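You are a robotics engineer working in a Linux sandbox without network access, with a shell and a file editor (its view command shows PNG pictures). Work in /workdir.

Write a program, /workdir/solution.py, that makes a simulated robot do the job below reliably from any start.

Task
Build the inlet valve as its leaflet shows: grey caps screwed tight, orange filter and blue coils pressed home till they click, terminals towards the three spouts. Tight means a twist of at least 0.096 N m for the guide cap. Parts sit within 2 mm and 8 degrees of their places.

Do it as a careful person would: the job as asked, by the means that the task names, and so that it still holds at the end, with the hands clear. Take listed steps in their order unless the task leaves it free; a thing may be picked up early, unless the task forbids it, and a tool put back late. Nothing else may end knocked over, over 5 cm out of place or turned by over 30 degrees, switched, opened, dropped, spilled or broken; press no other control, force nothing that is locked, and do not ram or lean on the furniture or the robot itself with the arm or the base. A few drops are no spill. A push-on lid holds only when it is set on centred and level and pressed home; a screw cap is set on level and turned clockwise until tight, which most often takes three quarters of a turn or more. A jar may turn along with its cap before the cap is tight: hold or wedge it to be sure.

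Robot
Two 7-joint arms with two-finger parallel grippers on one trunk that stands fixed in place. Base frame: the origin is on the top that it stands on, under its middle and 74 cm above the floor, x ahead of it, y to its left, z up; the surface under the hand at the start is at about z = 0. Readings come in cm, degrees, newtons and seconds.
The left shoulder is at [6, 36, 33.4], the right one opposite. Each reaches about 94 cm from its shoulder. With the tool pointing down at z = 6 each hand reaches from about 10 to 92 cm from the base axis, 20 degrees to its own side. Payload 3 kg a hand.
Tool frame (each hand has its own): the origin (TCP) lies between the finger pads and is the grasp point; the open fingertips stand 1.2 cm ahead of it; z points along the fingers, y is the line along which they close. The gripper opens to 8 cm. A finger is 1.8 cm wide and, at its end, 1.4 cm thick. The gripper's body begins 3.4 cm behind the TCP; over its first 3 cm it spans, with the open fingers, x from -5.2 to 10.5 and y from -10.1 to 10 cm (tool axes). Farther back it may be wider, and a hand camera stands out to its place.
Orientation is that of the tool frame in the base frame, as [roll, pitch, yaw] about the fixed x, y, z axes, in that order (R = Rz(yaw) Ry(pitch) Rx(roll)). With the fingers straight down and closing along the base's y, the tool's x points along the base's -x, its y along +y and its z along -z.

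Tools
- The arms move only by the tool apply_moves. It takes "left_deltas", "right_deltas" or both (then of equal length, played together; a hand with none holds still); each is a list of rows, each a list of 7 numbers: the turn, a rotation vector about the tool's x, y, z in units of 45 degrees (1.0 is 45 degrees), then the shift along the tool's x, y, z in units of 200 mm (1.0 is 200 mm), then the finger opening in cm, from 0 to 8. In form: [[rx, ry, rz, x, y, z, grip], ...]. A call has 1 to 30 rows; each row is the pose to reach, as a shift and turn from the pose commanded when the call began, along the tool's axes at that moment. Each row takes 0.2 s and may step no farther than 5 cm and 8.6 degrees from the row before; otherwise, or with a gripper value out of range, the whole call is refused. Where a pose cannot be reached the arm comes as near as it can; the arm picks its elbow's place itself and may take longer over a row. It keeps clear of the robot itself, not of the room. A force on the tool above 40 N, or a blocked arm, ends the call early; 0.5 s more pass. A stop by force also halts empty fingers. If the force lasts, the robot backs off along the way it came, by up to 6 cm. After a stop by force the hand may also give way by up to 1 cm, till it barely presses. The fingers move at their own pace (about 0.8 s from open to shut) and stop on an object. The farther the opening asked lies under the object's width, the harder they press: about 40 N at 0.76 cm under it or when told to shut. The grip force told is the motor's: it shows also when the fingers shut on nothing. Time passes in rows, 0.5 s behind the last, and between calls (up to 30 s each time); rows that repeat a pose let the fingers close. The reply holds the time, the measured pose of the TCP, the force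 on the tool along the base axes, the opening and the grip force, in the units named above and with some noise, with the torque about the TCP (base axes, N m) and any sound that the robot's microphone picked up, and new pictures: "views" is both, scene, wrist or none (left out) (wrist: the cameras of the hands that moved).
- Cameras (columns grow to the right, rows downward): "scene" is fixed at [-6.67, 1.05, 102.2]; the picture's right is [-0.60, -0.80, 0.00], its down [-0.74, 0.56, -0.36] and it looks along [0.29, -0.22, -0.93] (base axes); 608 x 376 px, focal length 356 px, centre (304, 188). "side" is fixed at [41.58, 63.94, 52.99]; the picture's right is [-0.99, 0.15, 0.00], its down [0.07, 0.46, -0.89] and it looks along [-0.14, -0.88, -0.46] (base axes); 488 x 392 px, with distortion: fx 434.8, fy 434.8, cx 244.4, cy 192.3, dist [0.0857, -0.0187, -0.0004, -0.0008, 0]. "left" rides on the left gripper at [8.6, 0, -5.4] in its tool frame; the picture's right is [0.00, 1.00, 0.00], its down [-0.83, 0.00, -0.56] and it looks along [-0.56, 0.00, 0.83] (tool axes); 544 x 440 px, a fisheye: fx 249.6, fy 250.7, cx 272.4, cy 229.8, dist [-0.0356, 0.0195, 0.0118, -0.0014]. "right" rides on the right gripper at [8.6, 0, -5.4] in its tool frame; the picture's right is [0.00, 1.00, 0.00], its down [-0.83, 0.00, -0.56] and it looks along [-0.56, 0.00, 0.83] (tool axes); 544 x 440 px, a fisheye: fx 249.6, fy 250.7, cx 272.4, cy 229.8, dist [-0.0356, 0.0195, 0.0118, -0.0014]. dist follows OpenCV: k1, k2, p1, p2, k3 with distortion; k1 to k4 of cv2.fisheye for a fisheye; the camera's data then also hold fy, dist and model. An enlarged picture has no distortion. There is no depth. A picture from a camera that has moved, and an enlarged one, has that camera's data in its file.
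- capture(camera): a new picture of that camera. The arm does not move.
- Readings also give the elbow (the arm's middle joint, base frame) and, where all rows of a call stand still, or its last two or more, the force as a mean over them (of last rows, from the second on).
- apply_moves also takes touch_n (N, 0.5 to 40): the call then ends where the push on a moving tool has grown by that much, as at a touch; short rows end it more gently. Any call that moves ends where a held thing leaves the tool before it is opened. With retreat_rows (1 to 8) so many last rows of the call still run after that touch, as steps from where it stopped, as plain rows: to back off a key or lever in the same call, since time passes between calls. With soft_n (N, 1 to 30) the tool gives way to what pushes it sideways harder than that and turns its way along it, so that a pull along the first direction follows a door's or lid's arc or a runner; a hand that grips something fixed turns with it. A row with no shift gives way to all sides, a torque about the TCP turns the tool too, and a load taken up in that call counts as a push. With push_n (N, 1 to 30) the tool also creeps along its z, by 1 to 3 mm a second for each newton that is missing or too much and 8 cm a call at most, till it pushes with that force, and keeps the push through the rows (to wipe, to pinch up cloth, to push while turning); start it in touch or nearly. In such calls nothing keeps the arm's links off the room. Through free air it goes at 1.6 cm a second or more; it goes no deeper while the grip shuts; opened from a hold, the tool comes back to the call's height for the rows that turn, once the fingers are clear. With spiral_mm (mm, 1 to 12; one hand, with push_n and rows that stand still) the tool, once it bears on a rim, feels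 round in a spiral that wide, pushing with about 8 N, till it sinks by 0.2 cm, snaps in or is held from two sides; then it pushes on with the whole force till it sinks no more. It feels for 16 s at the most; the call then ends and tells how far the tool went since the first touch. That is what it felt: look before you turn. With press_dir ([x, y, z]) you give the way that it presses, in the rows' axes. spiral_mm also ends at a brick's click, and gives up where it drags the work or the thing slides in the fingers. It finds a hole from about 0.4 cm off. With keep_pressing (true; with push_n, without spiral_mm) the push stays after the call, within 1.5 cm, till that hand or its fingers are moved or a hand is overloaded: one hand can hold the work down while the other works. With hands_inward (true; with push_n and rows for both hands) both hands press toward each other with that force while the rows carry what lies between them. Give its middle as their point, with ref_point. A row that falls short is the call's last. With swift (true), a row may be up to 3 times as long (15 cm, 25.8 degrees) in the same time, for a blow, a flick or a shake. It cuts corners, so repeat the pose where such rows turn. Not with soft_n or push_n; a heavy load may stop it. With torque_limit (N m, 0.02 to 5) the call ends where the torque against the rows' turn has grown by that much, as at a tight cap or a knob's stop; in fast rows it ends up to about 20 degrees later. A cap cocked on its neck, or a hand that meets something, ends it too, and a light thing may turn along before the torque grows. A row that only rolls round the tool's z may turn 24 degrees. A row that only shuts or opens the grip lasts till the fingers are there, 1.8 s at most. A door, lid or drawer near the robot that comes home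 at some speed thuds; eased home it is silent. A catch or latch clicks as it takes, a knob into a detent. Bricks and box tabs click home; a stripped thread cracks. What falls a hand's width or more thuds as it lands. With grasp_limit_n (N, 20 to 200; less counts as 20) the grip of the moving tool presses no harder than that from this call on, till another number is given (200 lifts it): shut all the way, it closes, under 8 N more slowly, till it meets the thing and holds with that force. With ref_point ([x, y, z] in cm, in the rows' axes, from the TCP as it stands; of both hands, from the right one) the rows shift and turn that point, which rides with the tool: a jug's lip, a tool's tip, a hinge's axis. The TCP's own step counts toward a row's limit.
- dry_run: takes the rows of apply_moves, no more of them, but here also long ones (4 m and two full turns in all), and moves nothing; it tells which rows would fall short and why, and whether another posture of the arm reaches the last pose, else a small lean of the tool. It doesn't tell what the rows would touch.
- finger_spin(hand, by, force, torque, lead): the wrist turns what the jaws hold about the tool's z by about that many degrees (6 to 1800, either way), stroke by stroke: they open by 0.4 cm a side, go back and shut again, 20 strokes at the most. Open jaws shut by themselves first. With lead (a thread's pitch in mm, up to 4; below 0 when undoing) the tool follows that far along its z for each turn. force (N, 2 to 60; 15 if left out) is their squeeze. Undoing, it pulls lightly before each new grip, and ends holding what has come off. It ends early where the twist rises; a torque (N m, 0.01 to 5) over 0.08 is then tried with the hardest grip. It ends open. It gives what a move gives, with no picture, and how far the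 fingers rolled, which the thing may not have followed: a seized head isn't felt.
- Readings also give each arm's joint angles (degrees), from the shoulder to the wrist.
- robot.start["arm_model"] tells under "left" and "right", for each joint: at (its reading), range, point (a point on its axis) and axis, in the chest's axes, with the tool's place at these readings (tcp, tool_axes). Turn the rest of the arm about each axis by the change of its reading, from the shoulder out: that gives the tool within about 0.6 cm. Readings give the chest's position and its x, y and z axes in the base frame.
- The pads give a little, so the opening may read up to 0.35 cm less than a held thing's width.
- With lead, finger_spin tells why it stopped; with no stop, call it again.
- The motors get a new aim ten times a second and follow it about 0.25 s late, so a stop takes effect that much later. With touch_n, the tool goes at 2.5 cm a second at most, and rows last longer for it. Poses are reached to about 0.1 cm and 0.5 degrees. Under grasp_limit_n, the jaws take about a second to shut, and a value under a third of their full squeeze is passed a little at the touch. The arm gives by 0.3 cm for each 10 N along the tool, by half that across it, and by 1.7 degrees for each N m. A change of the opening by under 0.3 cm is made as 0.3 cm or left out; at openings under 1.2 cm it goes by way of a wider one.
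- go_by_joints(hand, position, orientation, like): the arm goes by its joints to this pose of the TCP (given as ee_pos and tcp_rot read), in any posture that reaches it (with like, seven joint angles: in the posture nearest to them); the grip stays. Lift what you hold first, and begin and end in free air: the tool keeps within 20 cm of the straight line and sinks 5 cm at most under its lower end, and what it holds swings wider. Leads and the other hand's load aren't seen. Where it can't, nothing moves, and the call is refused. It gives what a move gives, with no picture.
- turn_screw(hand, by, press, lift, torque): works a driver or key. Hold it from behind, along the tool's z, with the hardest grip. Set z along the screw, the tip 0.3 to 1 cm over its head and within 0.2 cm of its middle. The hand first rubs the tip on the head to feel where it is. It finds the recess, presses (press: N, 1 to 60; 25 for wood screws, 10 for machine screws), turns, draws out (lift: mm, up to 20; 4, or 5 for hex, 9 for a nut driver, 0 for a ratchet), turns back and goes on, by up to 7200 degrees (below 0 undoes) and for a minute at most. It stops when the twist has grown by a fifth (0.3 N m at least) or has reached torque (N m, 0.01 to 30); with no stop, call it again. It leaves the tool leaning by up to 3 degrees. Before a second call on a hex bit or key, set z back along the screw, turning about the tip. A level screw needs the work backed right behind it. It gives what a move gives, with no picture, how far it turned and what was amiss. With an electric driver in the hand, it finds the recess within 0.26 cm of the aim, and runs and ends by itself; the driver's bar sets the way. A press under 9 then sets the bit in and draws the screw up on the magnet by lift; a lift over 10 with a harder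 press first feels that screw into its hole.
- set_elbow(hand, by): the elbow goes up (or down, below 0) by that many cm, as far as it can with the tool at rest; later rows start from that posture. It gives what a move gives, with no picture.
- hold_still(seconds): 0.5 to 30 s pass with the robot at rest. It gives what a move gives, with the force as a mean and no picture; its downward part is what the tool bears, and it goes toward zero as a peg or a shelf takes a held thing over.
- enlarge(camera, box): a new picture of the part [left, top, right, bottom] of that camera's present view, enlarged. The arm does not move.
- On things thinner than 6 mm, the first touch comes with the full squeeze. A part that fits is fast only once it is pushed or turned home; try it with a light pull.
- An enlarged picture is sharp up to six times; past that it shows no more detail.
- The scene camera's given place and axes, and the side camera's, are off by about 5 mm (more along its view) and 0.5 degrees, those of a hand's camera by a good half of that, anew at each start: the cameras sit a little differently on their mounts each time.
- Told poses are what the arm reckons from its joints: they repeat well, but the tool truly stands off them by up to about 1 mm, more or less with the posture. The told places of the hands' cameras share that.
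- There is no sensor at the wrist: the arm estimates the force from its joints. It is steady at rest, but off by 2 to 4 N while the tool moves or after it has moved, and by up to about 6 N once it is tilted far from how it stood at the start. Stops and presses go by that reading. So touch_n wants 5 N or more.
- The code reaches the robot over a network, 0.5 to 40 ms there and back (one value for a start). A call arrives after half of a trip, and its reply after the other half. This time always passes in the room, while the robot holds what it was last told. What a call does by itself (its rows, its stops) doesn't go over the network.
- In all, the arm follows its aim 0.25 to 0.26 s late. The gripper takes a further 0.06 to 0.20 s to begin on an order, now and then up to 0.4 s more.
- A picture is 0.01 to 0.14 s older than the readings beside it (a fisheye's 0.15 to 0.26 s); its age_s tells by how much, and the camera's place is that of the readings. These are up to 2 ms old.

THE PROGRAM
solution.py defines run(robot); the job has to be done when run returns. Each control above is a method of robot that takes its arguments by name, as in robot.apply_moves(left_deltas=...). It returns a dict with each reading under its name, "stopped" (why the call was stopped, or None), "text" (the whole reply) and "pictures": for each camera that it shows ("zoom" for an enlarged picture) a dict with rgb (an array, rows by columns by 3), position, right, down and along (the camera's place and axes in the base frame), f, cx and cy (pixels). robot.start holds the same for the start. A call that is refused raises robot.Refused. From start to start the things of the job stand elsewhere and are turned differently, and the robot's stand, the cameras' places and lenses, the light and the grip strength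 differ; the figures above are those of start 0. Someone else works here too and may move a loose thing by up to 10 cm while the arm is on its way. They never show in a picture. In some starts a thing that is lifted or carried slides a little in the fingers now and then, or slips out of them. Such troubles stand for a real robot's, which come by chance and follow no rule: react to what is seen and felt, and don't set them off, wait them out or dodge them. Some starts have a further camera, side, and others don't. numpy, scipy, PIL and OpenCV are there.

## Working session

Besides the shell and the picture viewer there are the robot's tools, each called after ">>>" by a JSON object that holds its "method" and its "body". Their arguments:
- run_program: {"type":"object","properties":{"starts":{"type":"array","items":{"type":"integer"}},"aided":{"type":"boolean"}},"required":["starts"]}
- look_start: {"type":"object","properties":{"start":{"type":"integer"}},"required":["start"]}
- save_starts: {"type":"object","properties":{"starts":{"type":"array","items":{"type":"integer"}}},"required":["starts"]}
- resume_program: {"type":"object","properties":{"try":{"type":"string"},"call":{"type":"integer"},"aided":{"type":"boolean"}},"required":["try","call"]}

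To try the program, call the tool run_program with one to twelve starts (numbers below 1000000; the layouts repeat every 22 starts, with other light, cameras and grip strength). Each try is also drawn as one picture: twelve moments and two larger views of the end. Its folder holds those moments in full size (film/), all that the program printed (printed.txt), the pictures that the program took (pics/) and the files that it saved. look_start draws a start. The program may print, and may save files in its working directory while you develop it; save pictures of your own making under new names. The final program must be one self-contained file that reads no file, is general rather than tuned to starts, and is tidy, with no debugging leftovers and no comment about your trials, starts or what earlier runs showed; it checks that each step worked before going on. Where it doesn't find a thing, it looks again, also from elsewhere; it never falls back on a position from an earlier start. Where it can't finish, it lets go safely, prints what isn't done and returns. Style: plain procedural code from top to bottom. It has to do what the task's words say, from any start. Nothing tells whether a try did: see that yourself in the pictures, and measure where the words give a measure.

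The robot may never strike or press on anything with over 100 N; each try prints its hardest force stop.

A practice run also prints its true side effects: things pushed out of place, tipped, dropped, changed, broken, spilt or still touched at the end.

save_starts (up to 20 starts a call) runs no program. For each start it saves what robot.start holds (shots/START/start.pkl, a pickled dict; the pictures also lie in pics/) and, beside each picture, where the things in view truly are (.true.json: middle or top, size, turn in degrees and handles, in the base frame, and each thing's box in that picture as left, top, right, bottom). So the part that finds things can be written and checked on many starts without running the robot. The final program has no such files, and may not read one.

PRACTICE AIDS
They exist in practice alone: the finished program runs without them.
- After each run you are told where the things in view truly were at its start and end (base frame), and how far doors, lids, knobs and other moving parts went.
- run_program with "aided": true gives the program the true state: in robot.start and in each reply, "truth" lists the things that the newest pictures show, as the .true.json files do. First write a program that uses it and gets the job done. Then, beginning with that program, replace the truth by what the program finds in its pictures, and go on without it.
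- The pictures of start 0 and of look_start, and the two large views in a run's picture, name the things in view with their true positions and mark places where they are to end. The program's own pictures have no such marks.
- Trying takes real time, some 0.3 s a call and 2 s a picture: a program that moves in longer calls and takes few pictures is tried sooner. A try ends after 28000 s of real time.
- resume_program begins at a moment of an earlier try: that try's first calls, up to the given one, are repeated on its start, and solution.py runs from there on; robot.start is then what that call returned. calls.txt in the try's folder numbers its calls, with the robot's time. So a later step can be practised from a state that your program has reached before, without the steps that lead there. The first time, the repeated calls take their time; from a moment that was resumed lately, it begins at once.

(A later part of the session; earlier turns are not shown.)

View /tmp/s108.png

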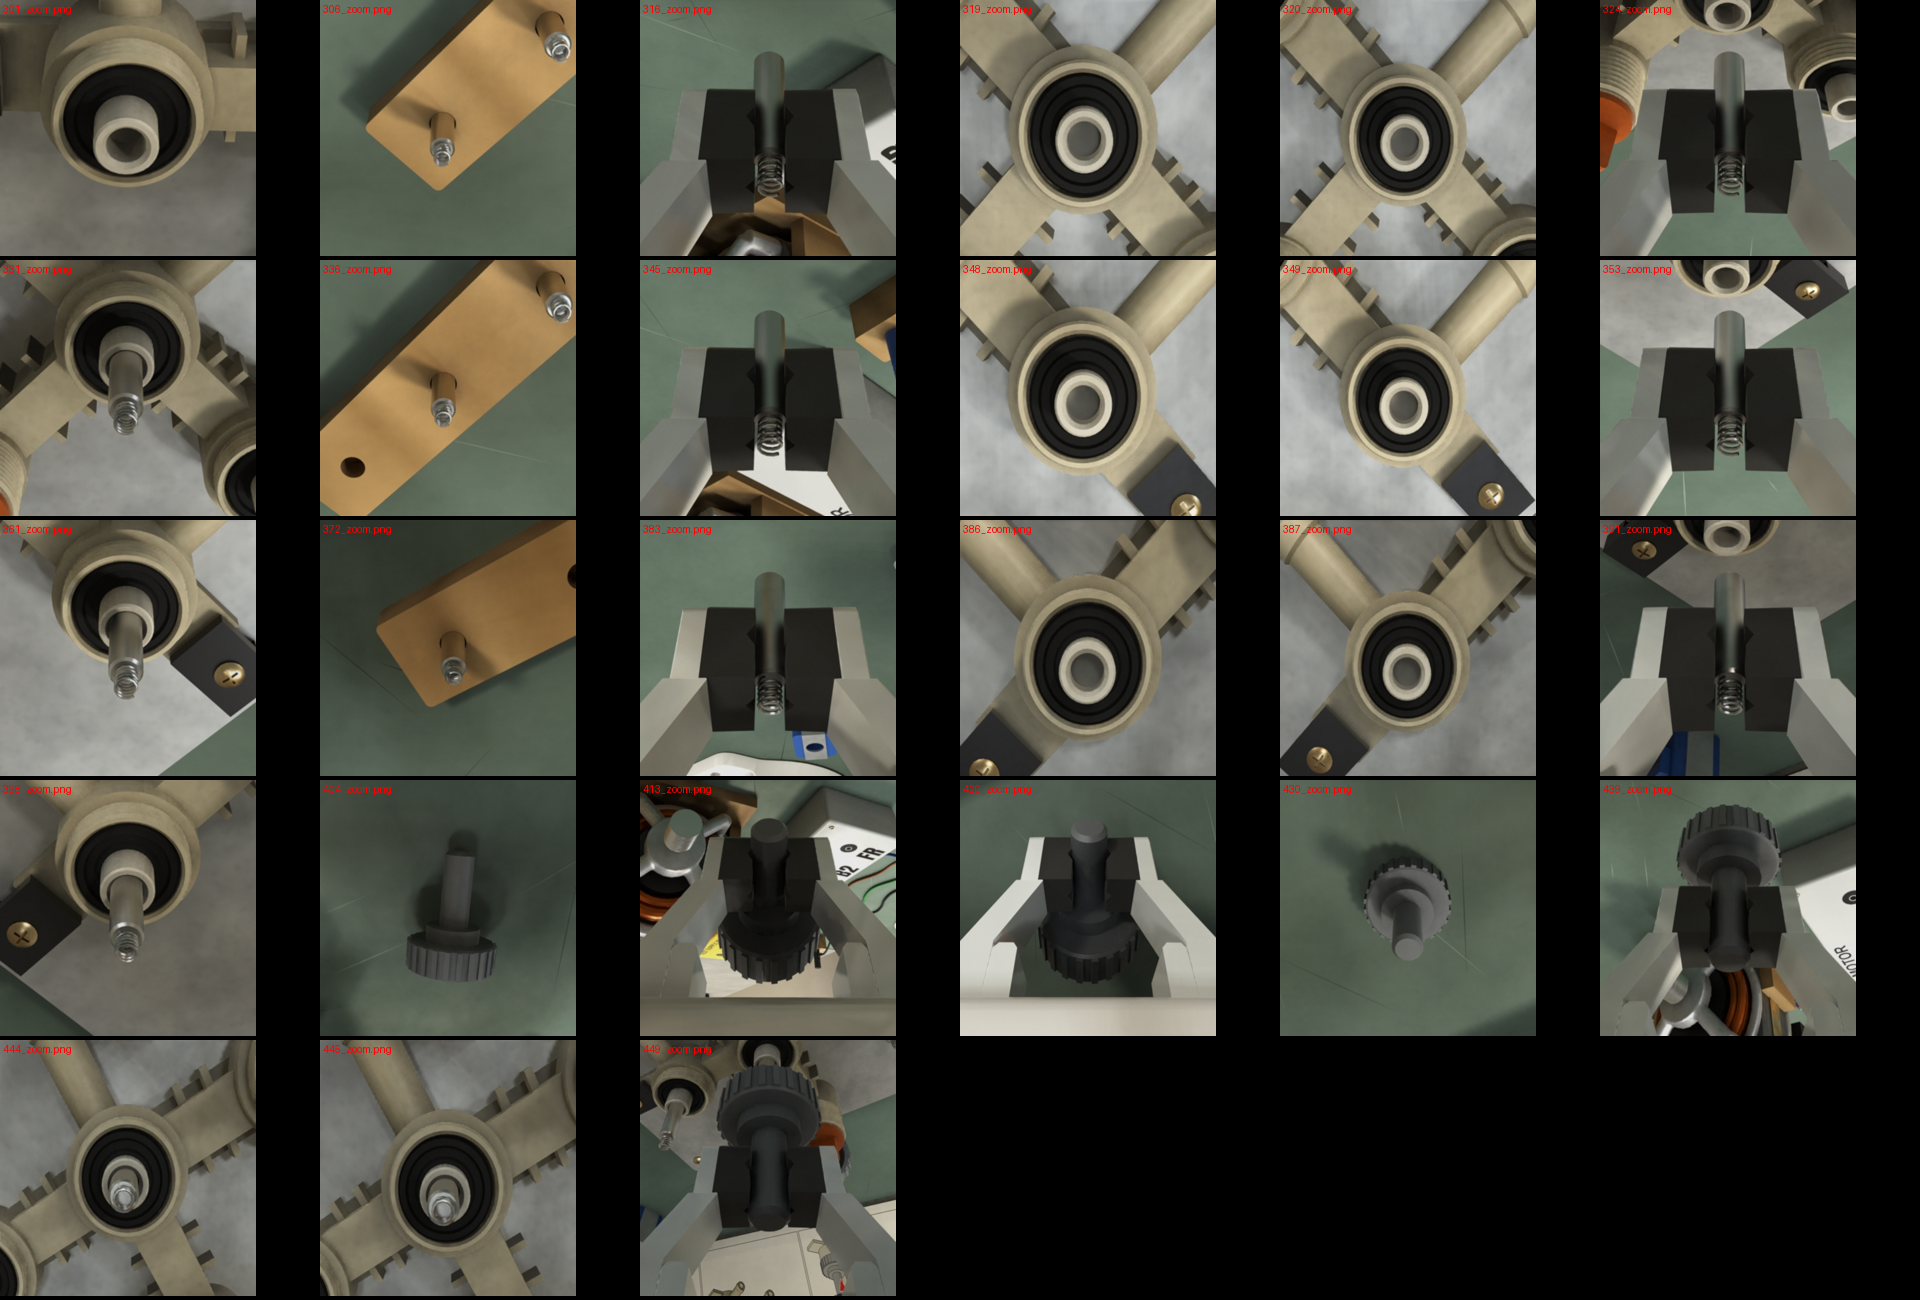

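View /tmp/s110.png

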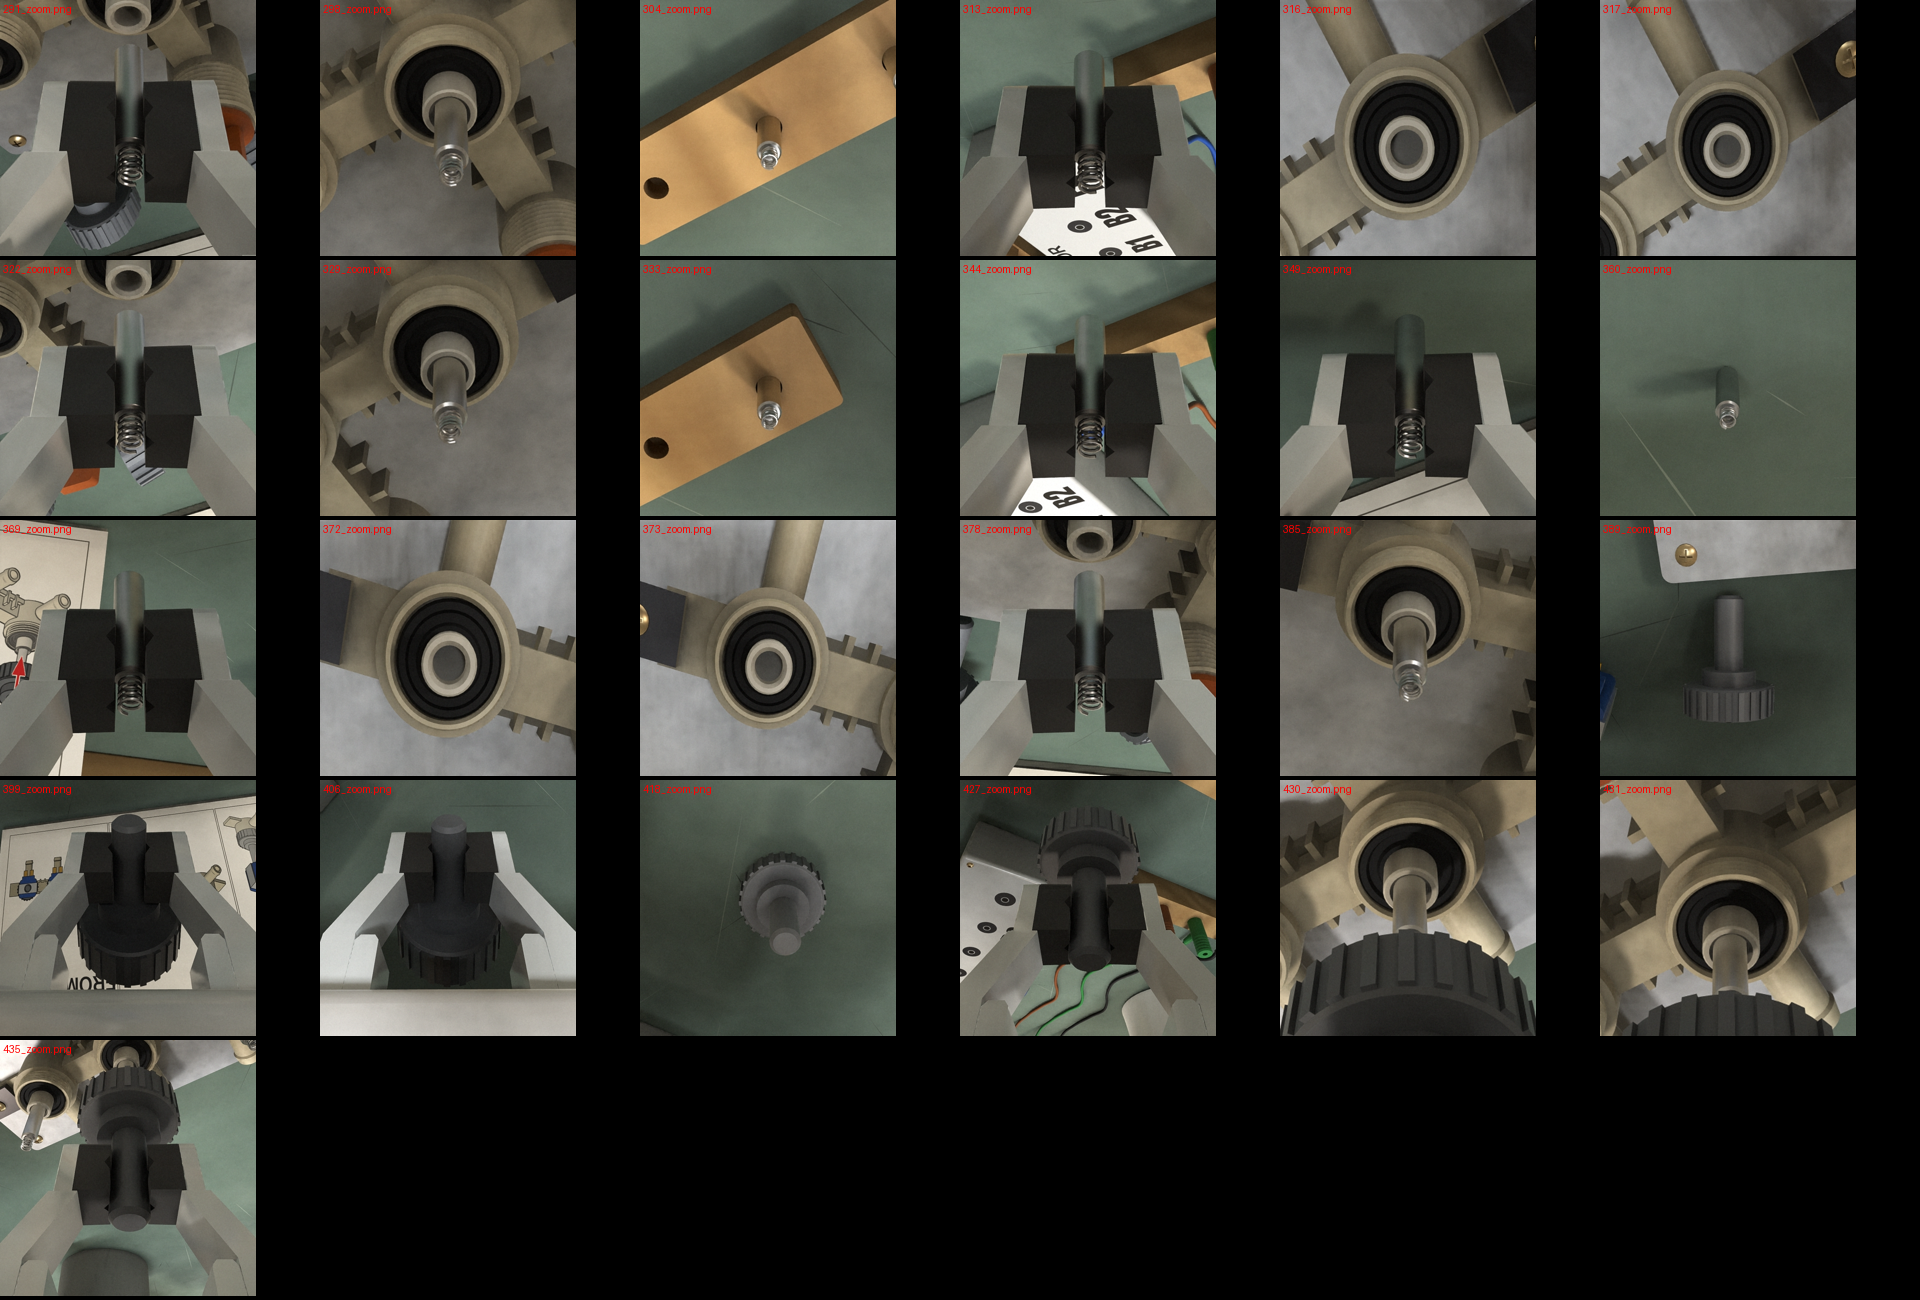

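View /tmp/s115.png

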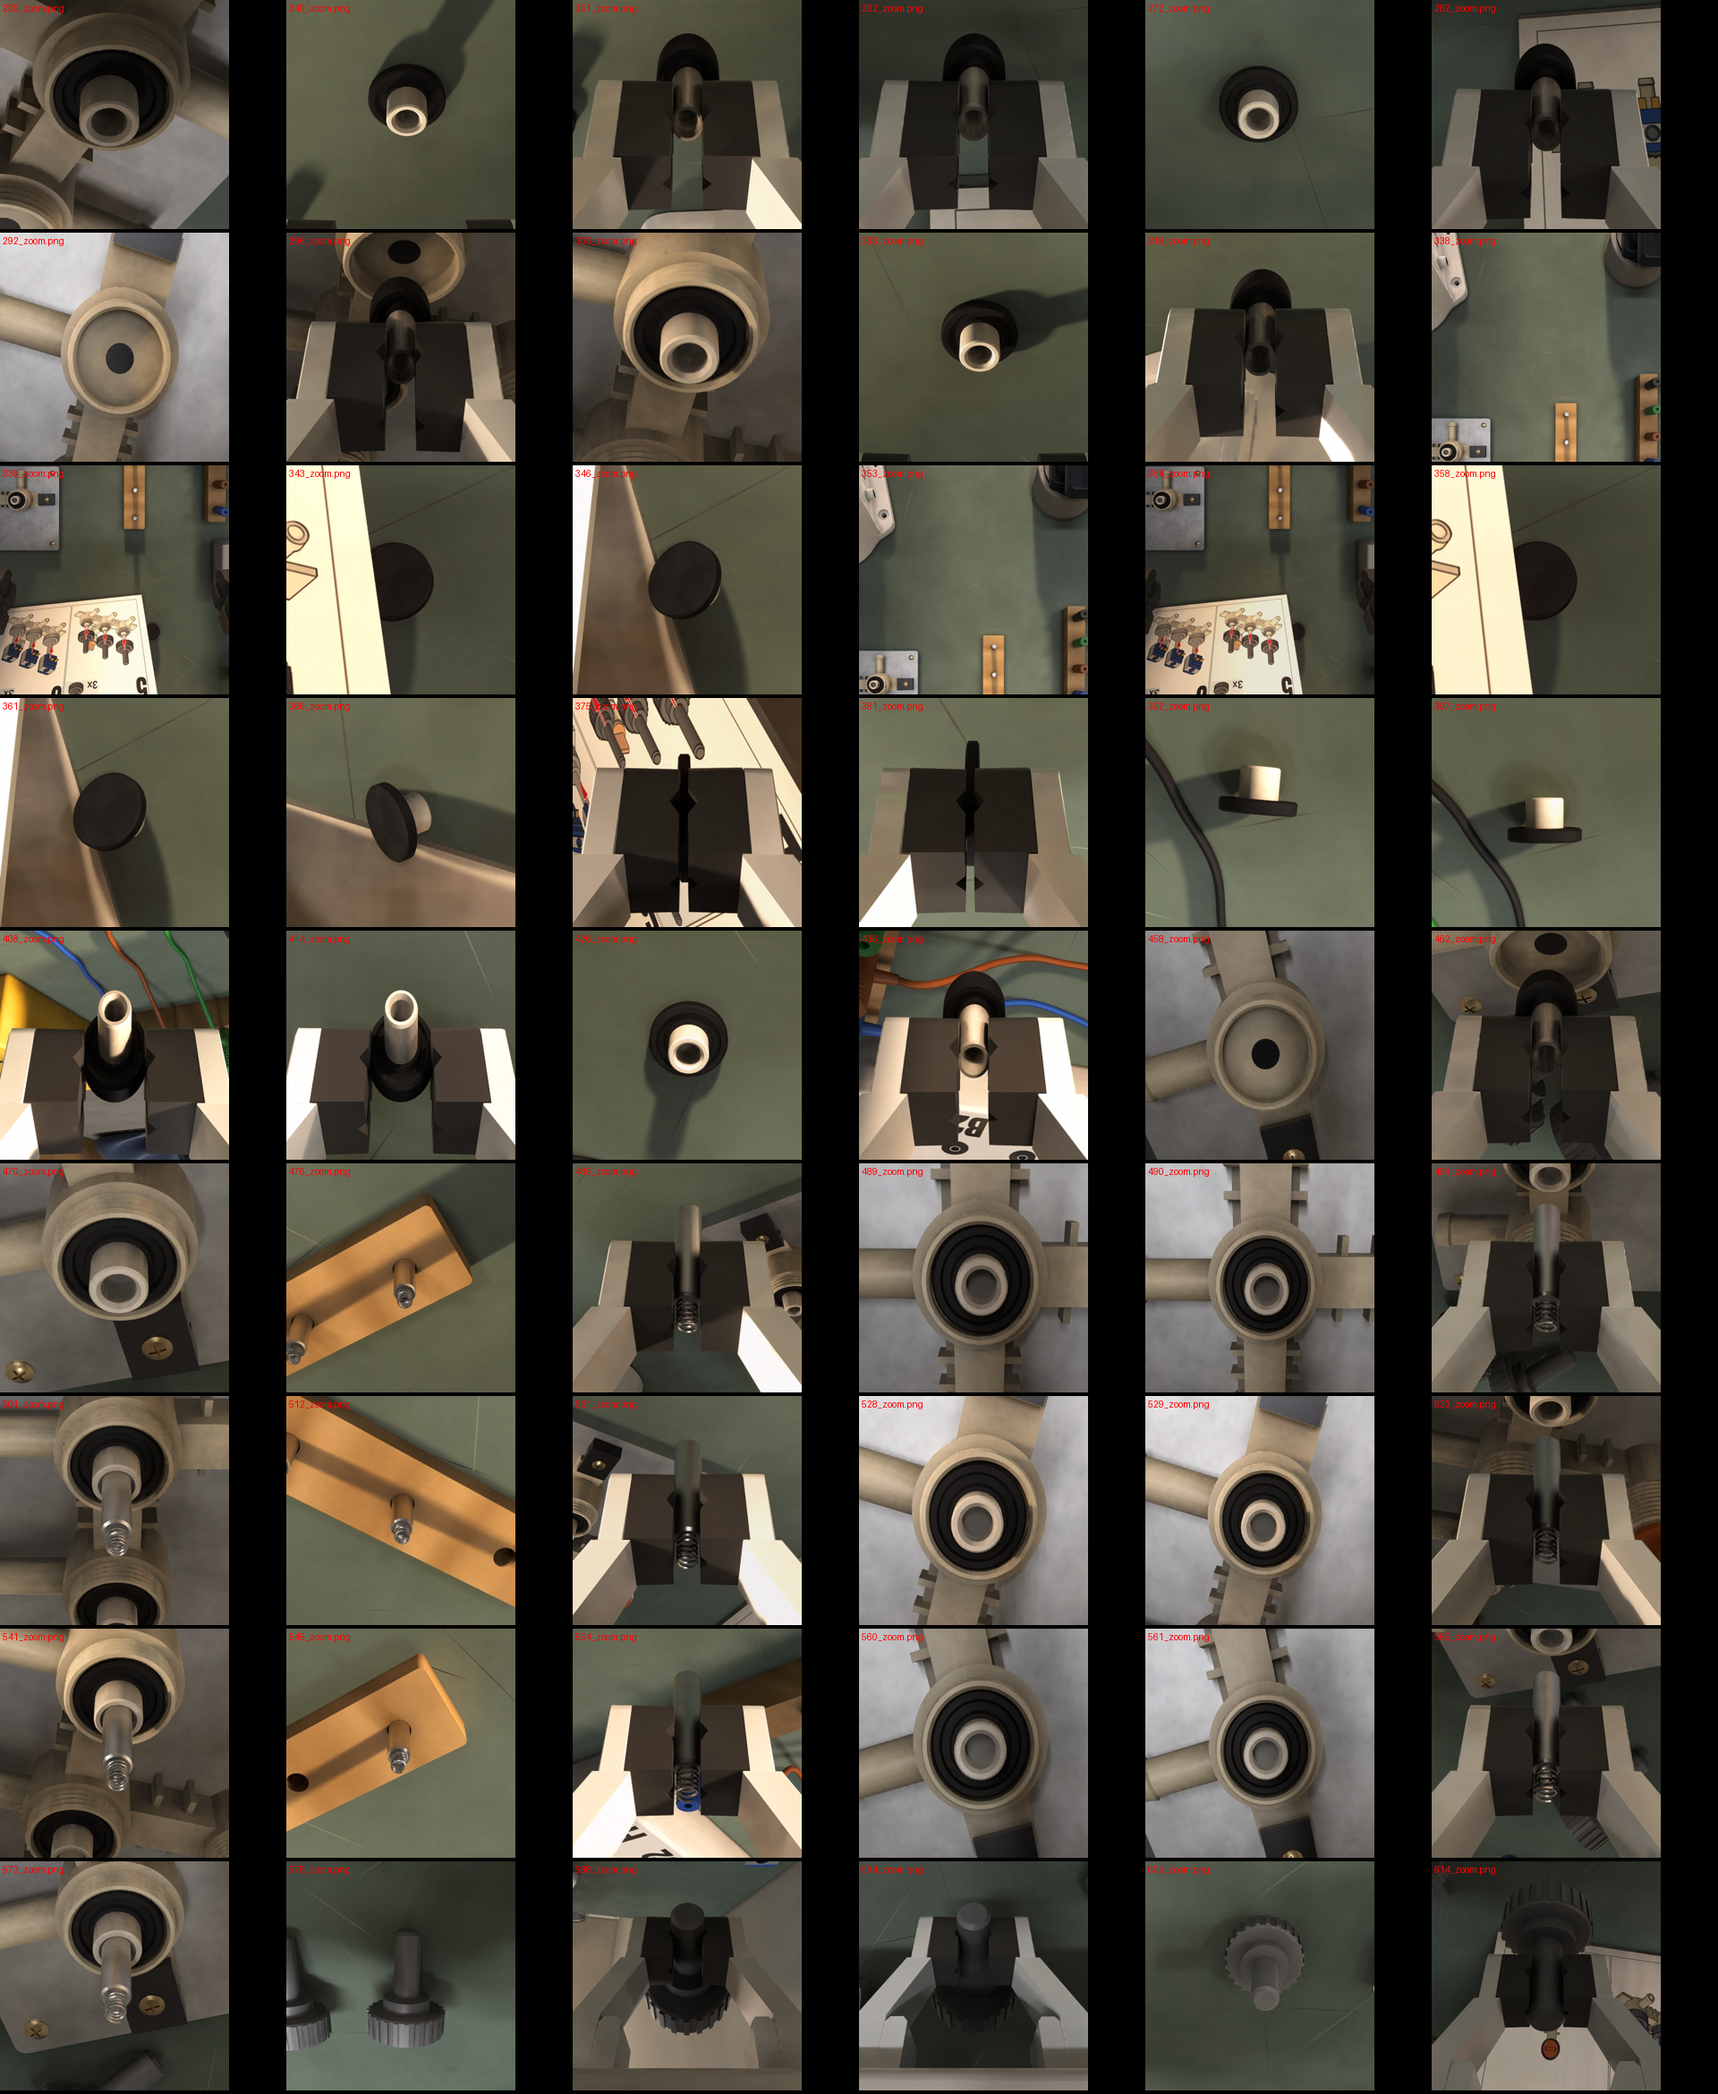

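```bash
cd /workdir; cmp solution.py runs/047_start171/solution.py && echo "identical to tried version"; python3 -m py_compile solution.py && echo compiles; grep -nE "open\(|pickle|truth|np\.load|imread|imwrite|\.save\(|start [0-9]" solution.py; grep -nE "^(import|from) " solution.py; for d in runs/047_start*; do echo "== $d"; cut -c1-130 $d/printed.txt; done
```

```text
identical to tried version
compiles
8:import heapq
9:from functools import lru_cache
10:from itertools import islice, product, takewhile
12:import cv2
13:import numpy as np
14:from numpy.linalg import inv, norm
15:from scipy import ndimage
16:from scipy.sparse.csgraph import dijkstra
17:from scipy.spatial.distance import cdist
18:from scipy.spatial.transform import Rotation
== runs/047_start108
the fingers did not close on the diaphragm
a diaphragm is not where it was thought to be
the left hand was stopped in row 1 (left hand): the held thing left the tool; the commanded pose is now the measured one
The valve is built.
== runs/047_start110
The valve is built.
== runs/047_start115
the diaphragm does not go in
the right arm was stopped (right hand): the held thing left the tool; the commanded pose is now the measured one
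there is no way to take a diaphragm
the right arm was stopped (right hand): the held thing left the tool; the commanded pose is now the measured one
the right hand was stopped in row 4 (right hand): the held thing left the tool; the commanded pose is now the measured one
The valve is built.
== runs/047_start117
the diaphragm has left the fingers
the right hand was stopped in row 2 (right hand): the held thing left the tool; the commanded pose is now the measured one
The valve is built.
== runs/047_start123
The valve is built.
== runs/047_start135
the plunger does not go in
the plunger does not go in
the right hand was stopped in row 3 (right hand): the force on the tool changed by as much as was asked; the commanded pose now li
the right hand was stopped in row 3 (right hand): the force on the tool changed by as much as was asked; the commanded pose now li
the right hand was stopped in row 3 (right hand): the force on the tool changed by as much as was asked; the commanded pose now li
the right hand was stopped in row 3 (right hand): the force on the tool changed by as much as was asked; the commanded pose now li
a cap is not where it was thought to be
The valve is built.
== runs/047_start148
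The valve is built.
== runs/047_start160
the fingers did not close on the coil
a coil is not where it was thought to be
The valve is built.
== runs/047_start171
The valve is built.
== runs/047_start87
a cap is not where it was thought to be
the coil has left the fingers
The valve is built.
== runs/047_start90
the fingers are held up over the diaphragm
a cap is not where it was thought to be
the left hand was stopped in row 4 (left hand): the held thing left the tool; the commanded pose is now the measured one
The valve is built.
== runs/047_start99
The valve is built.
```

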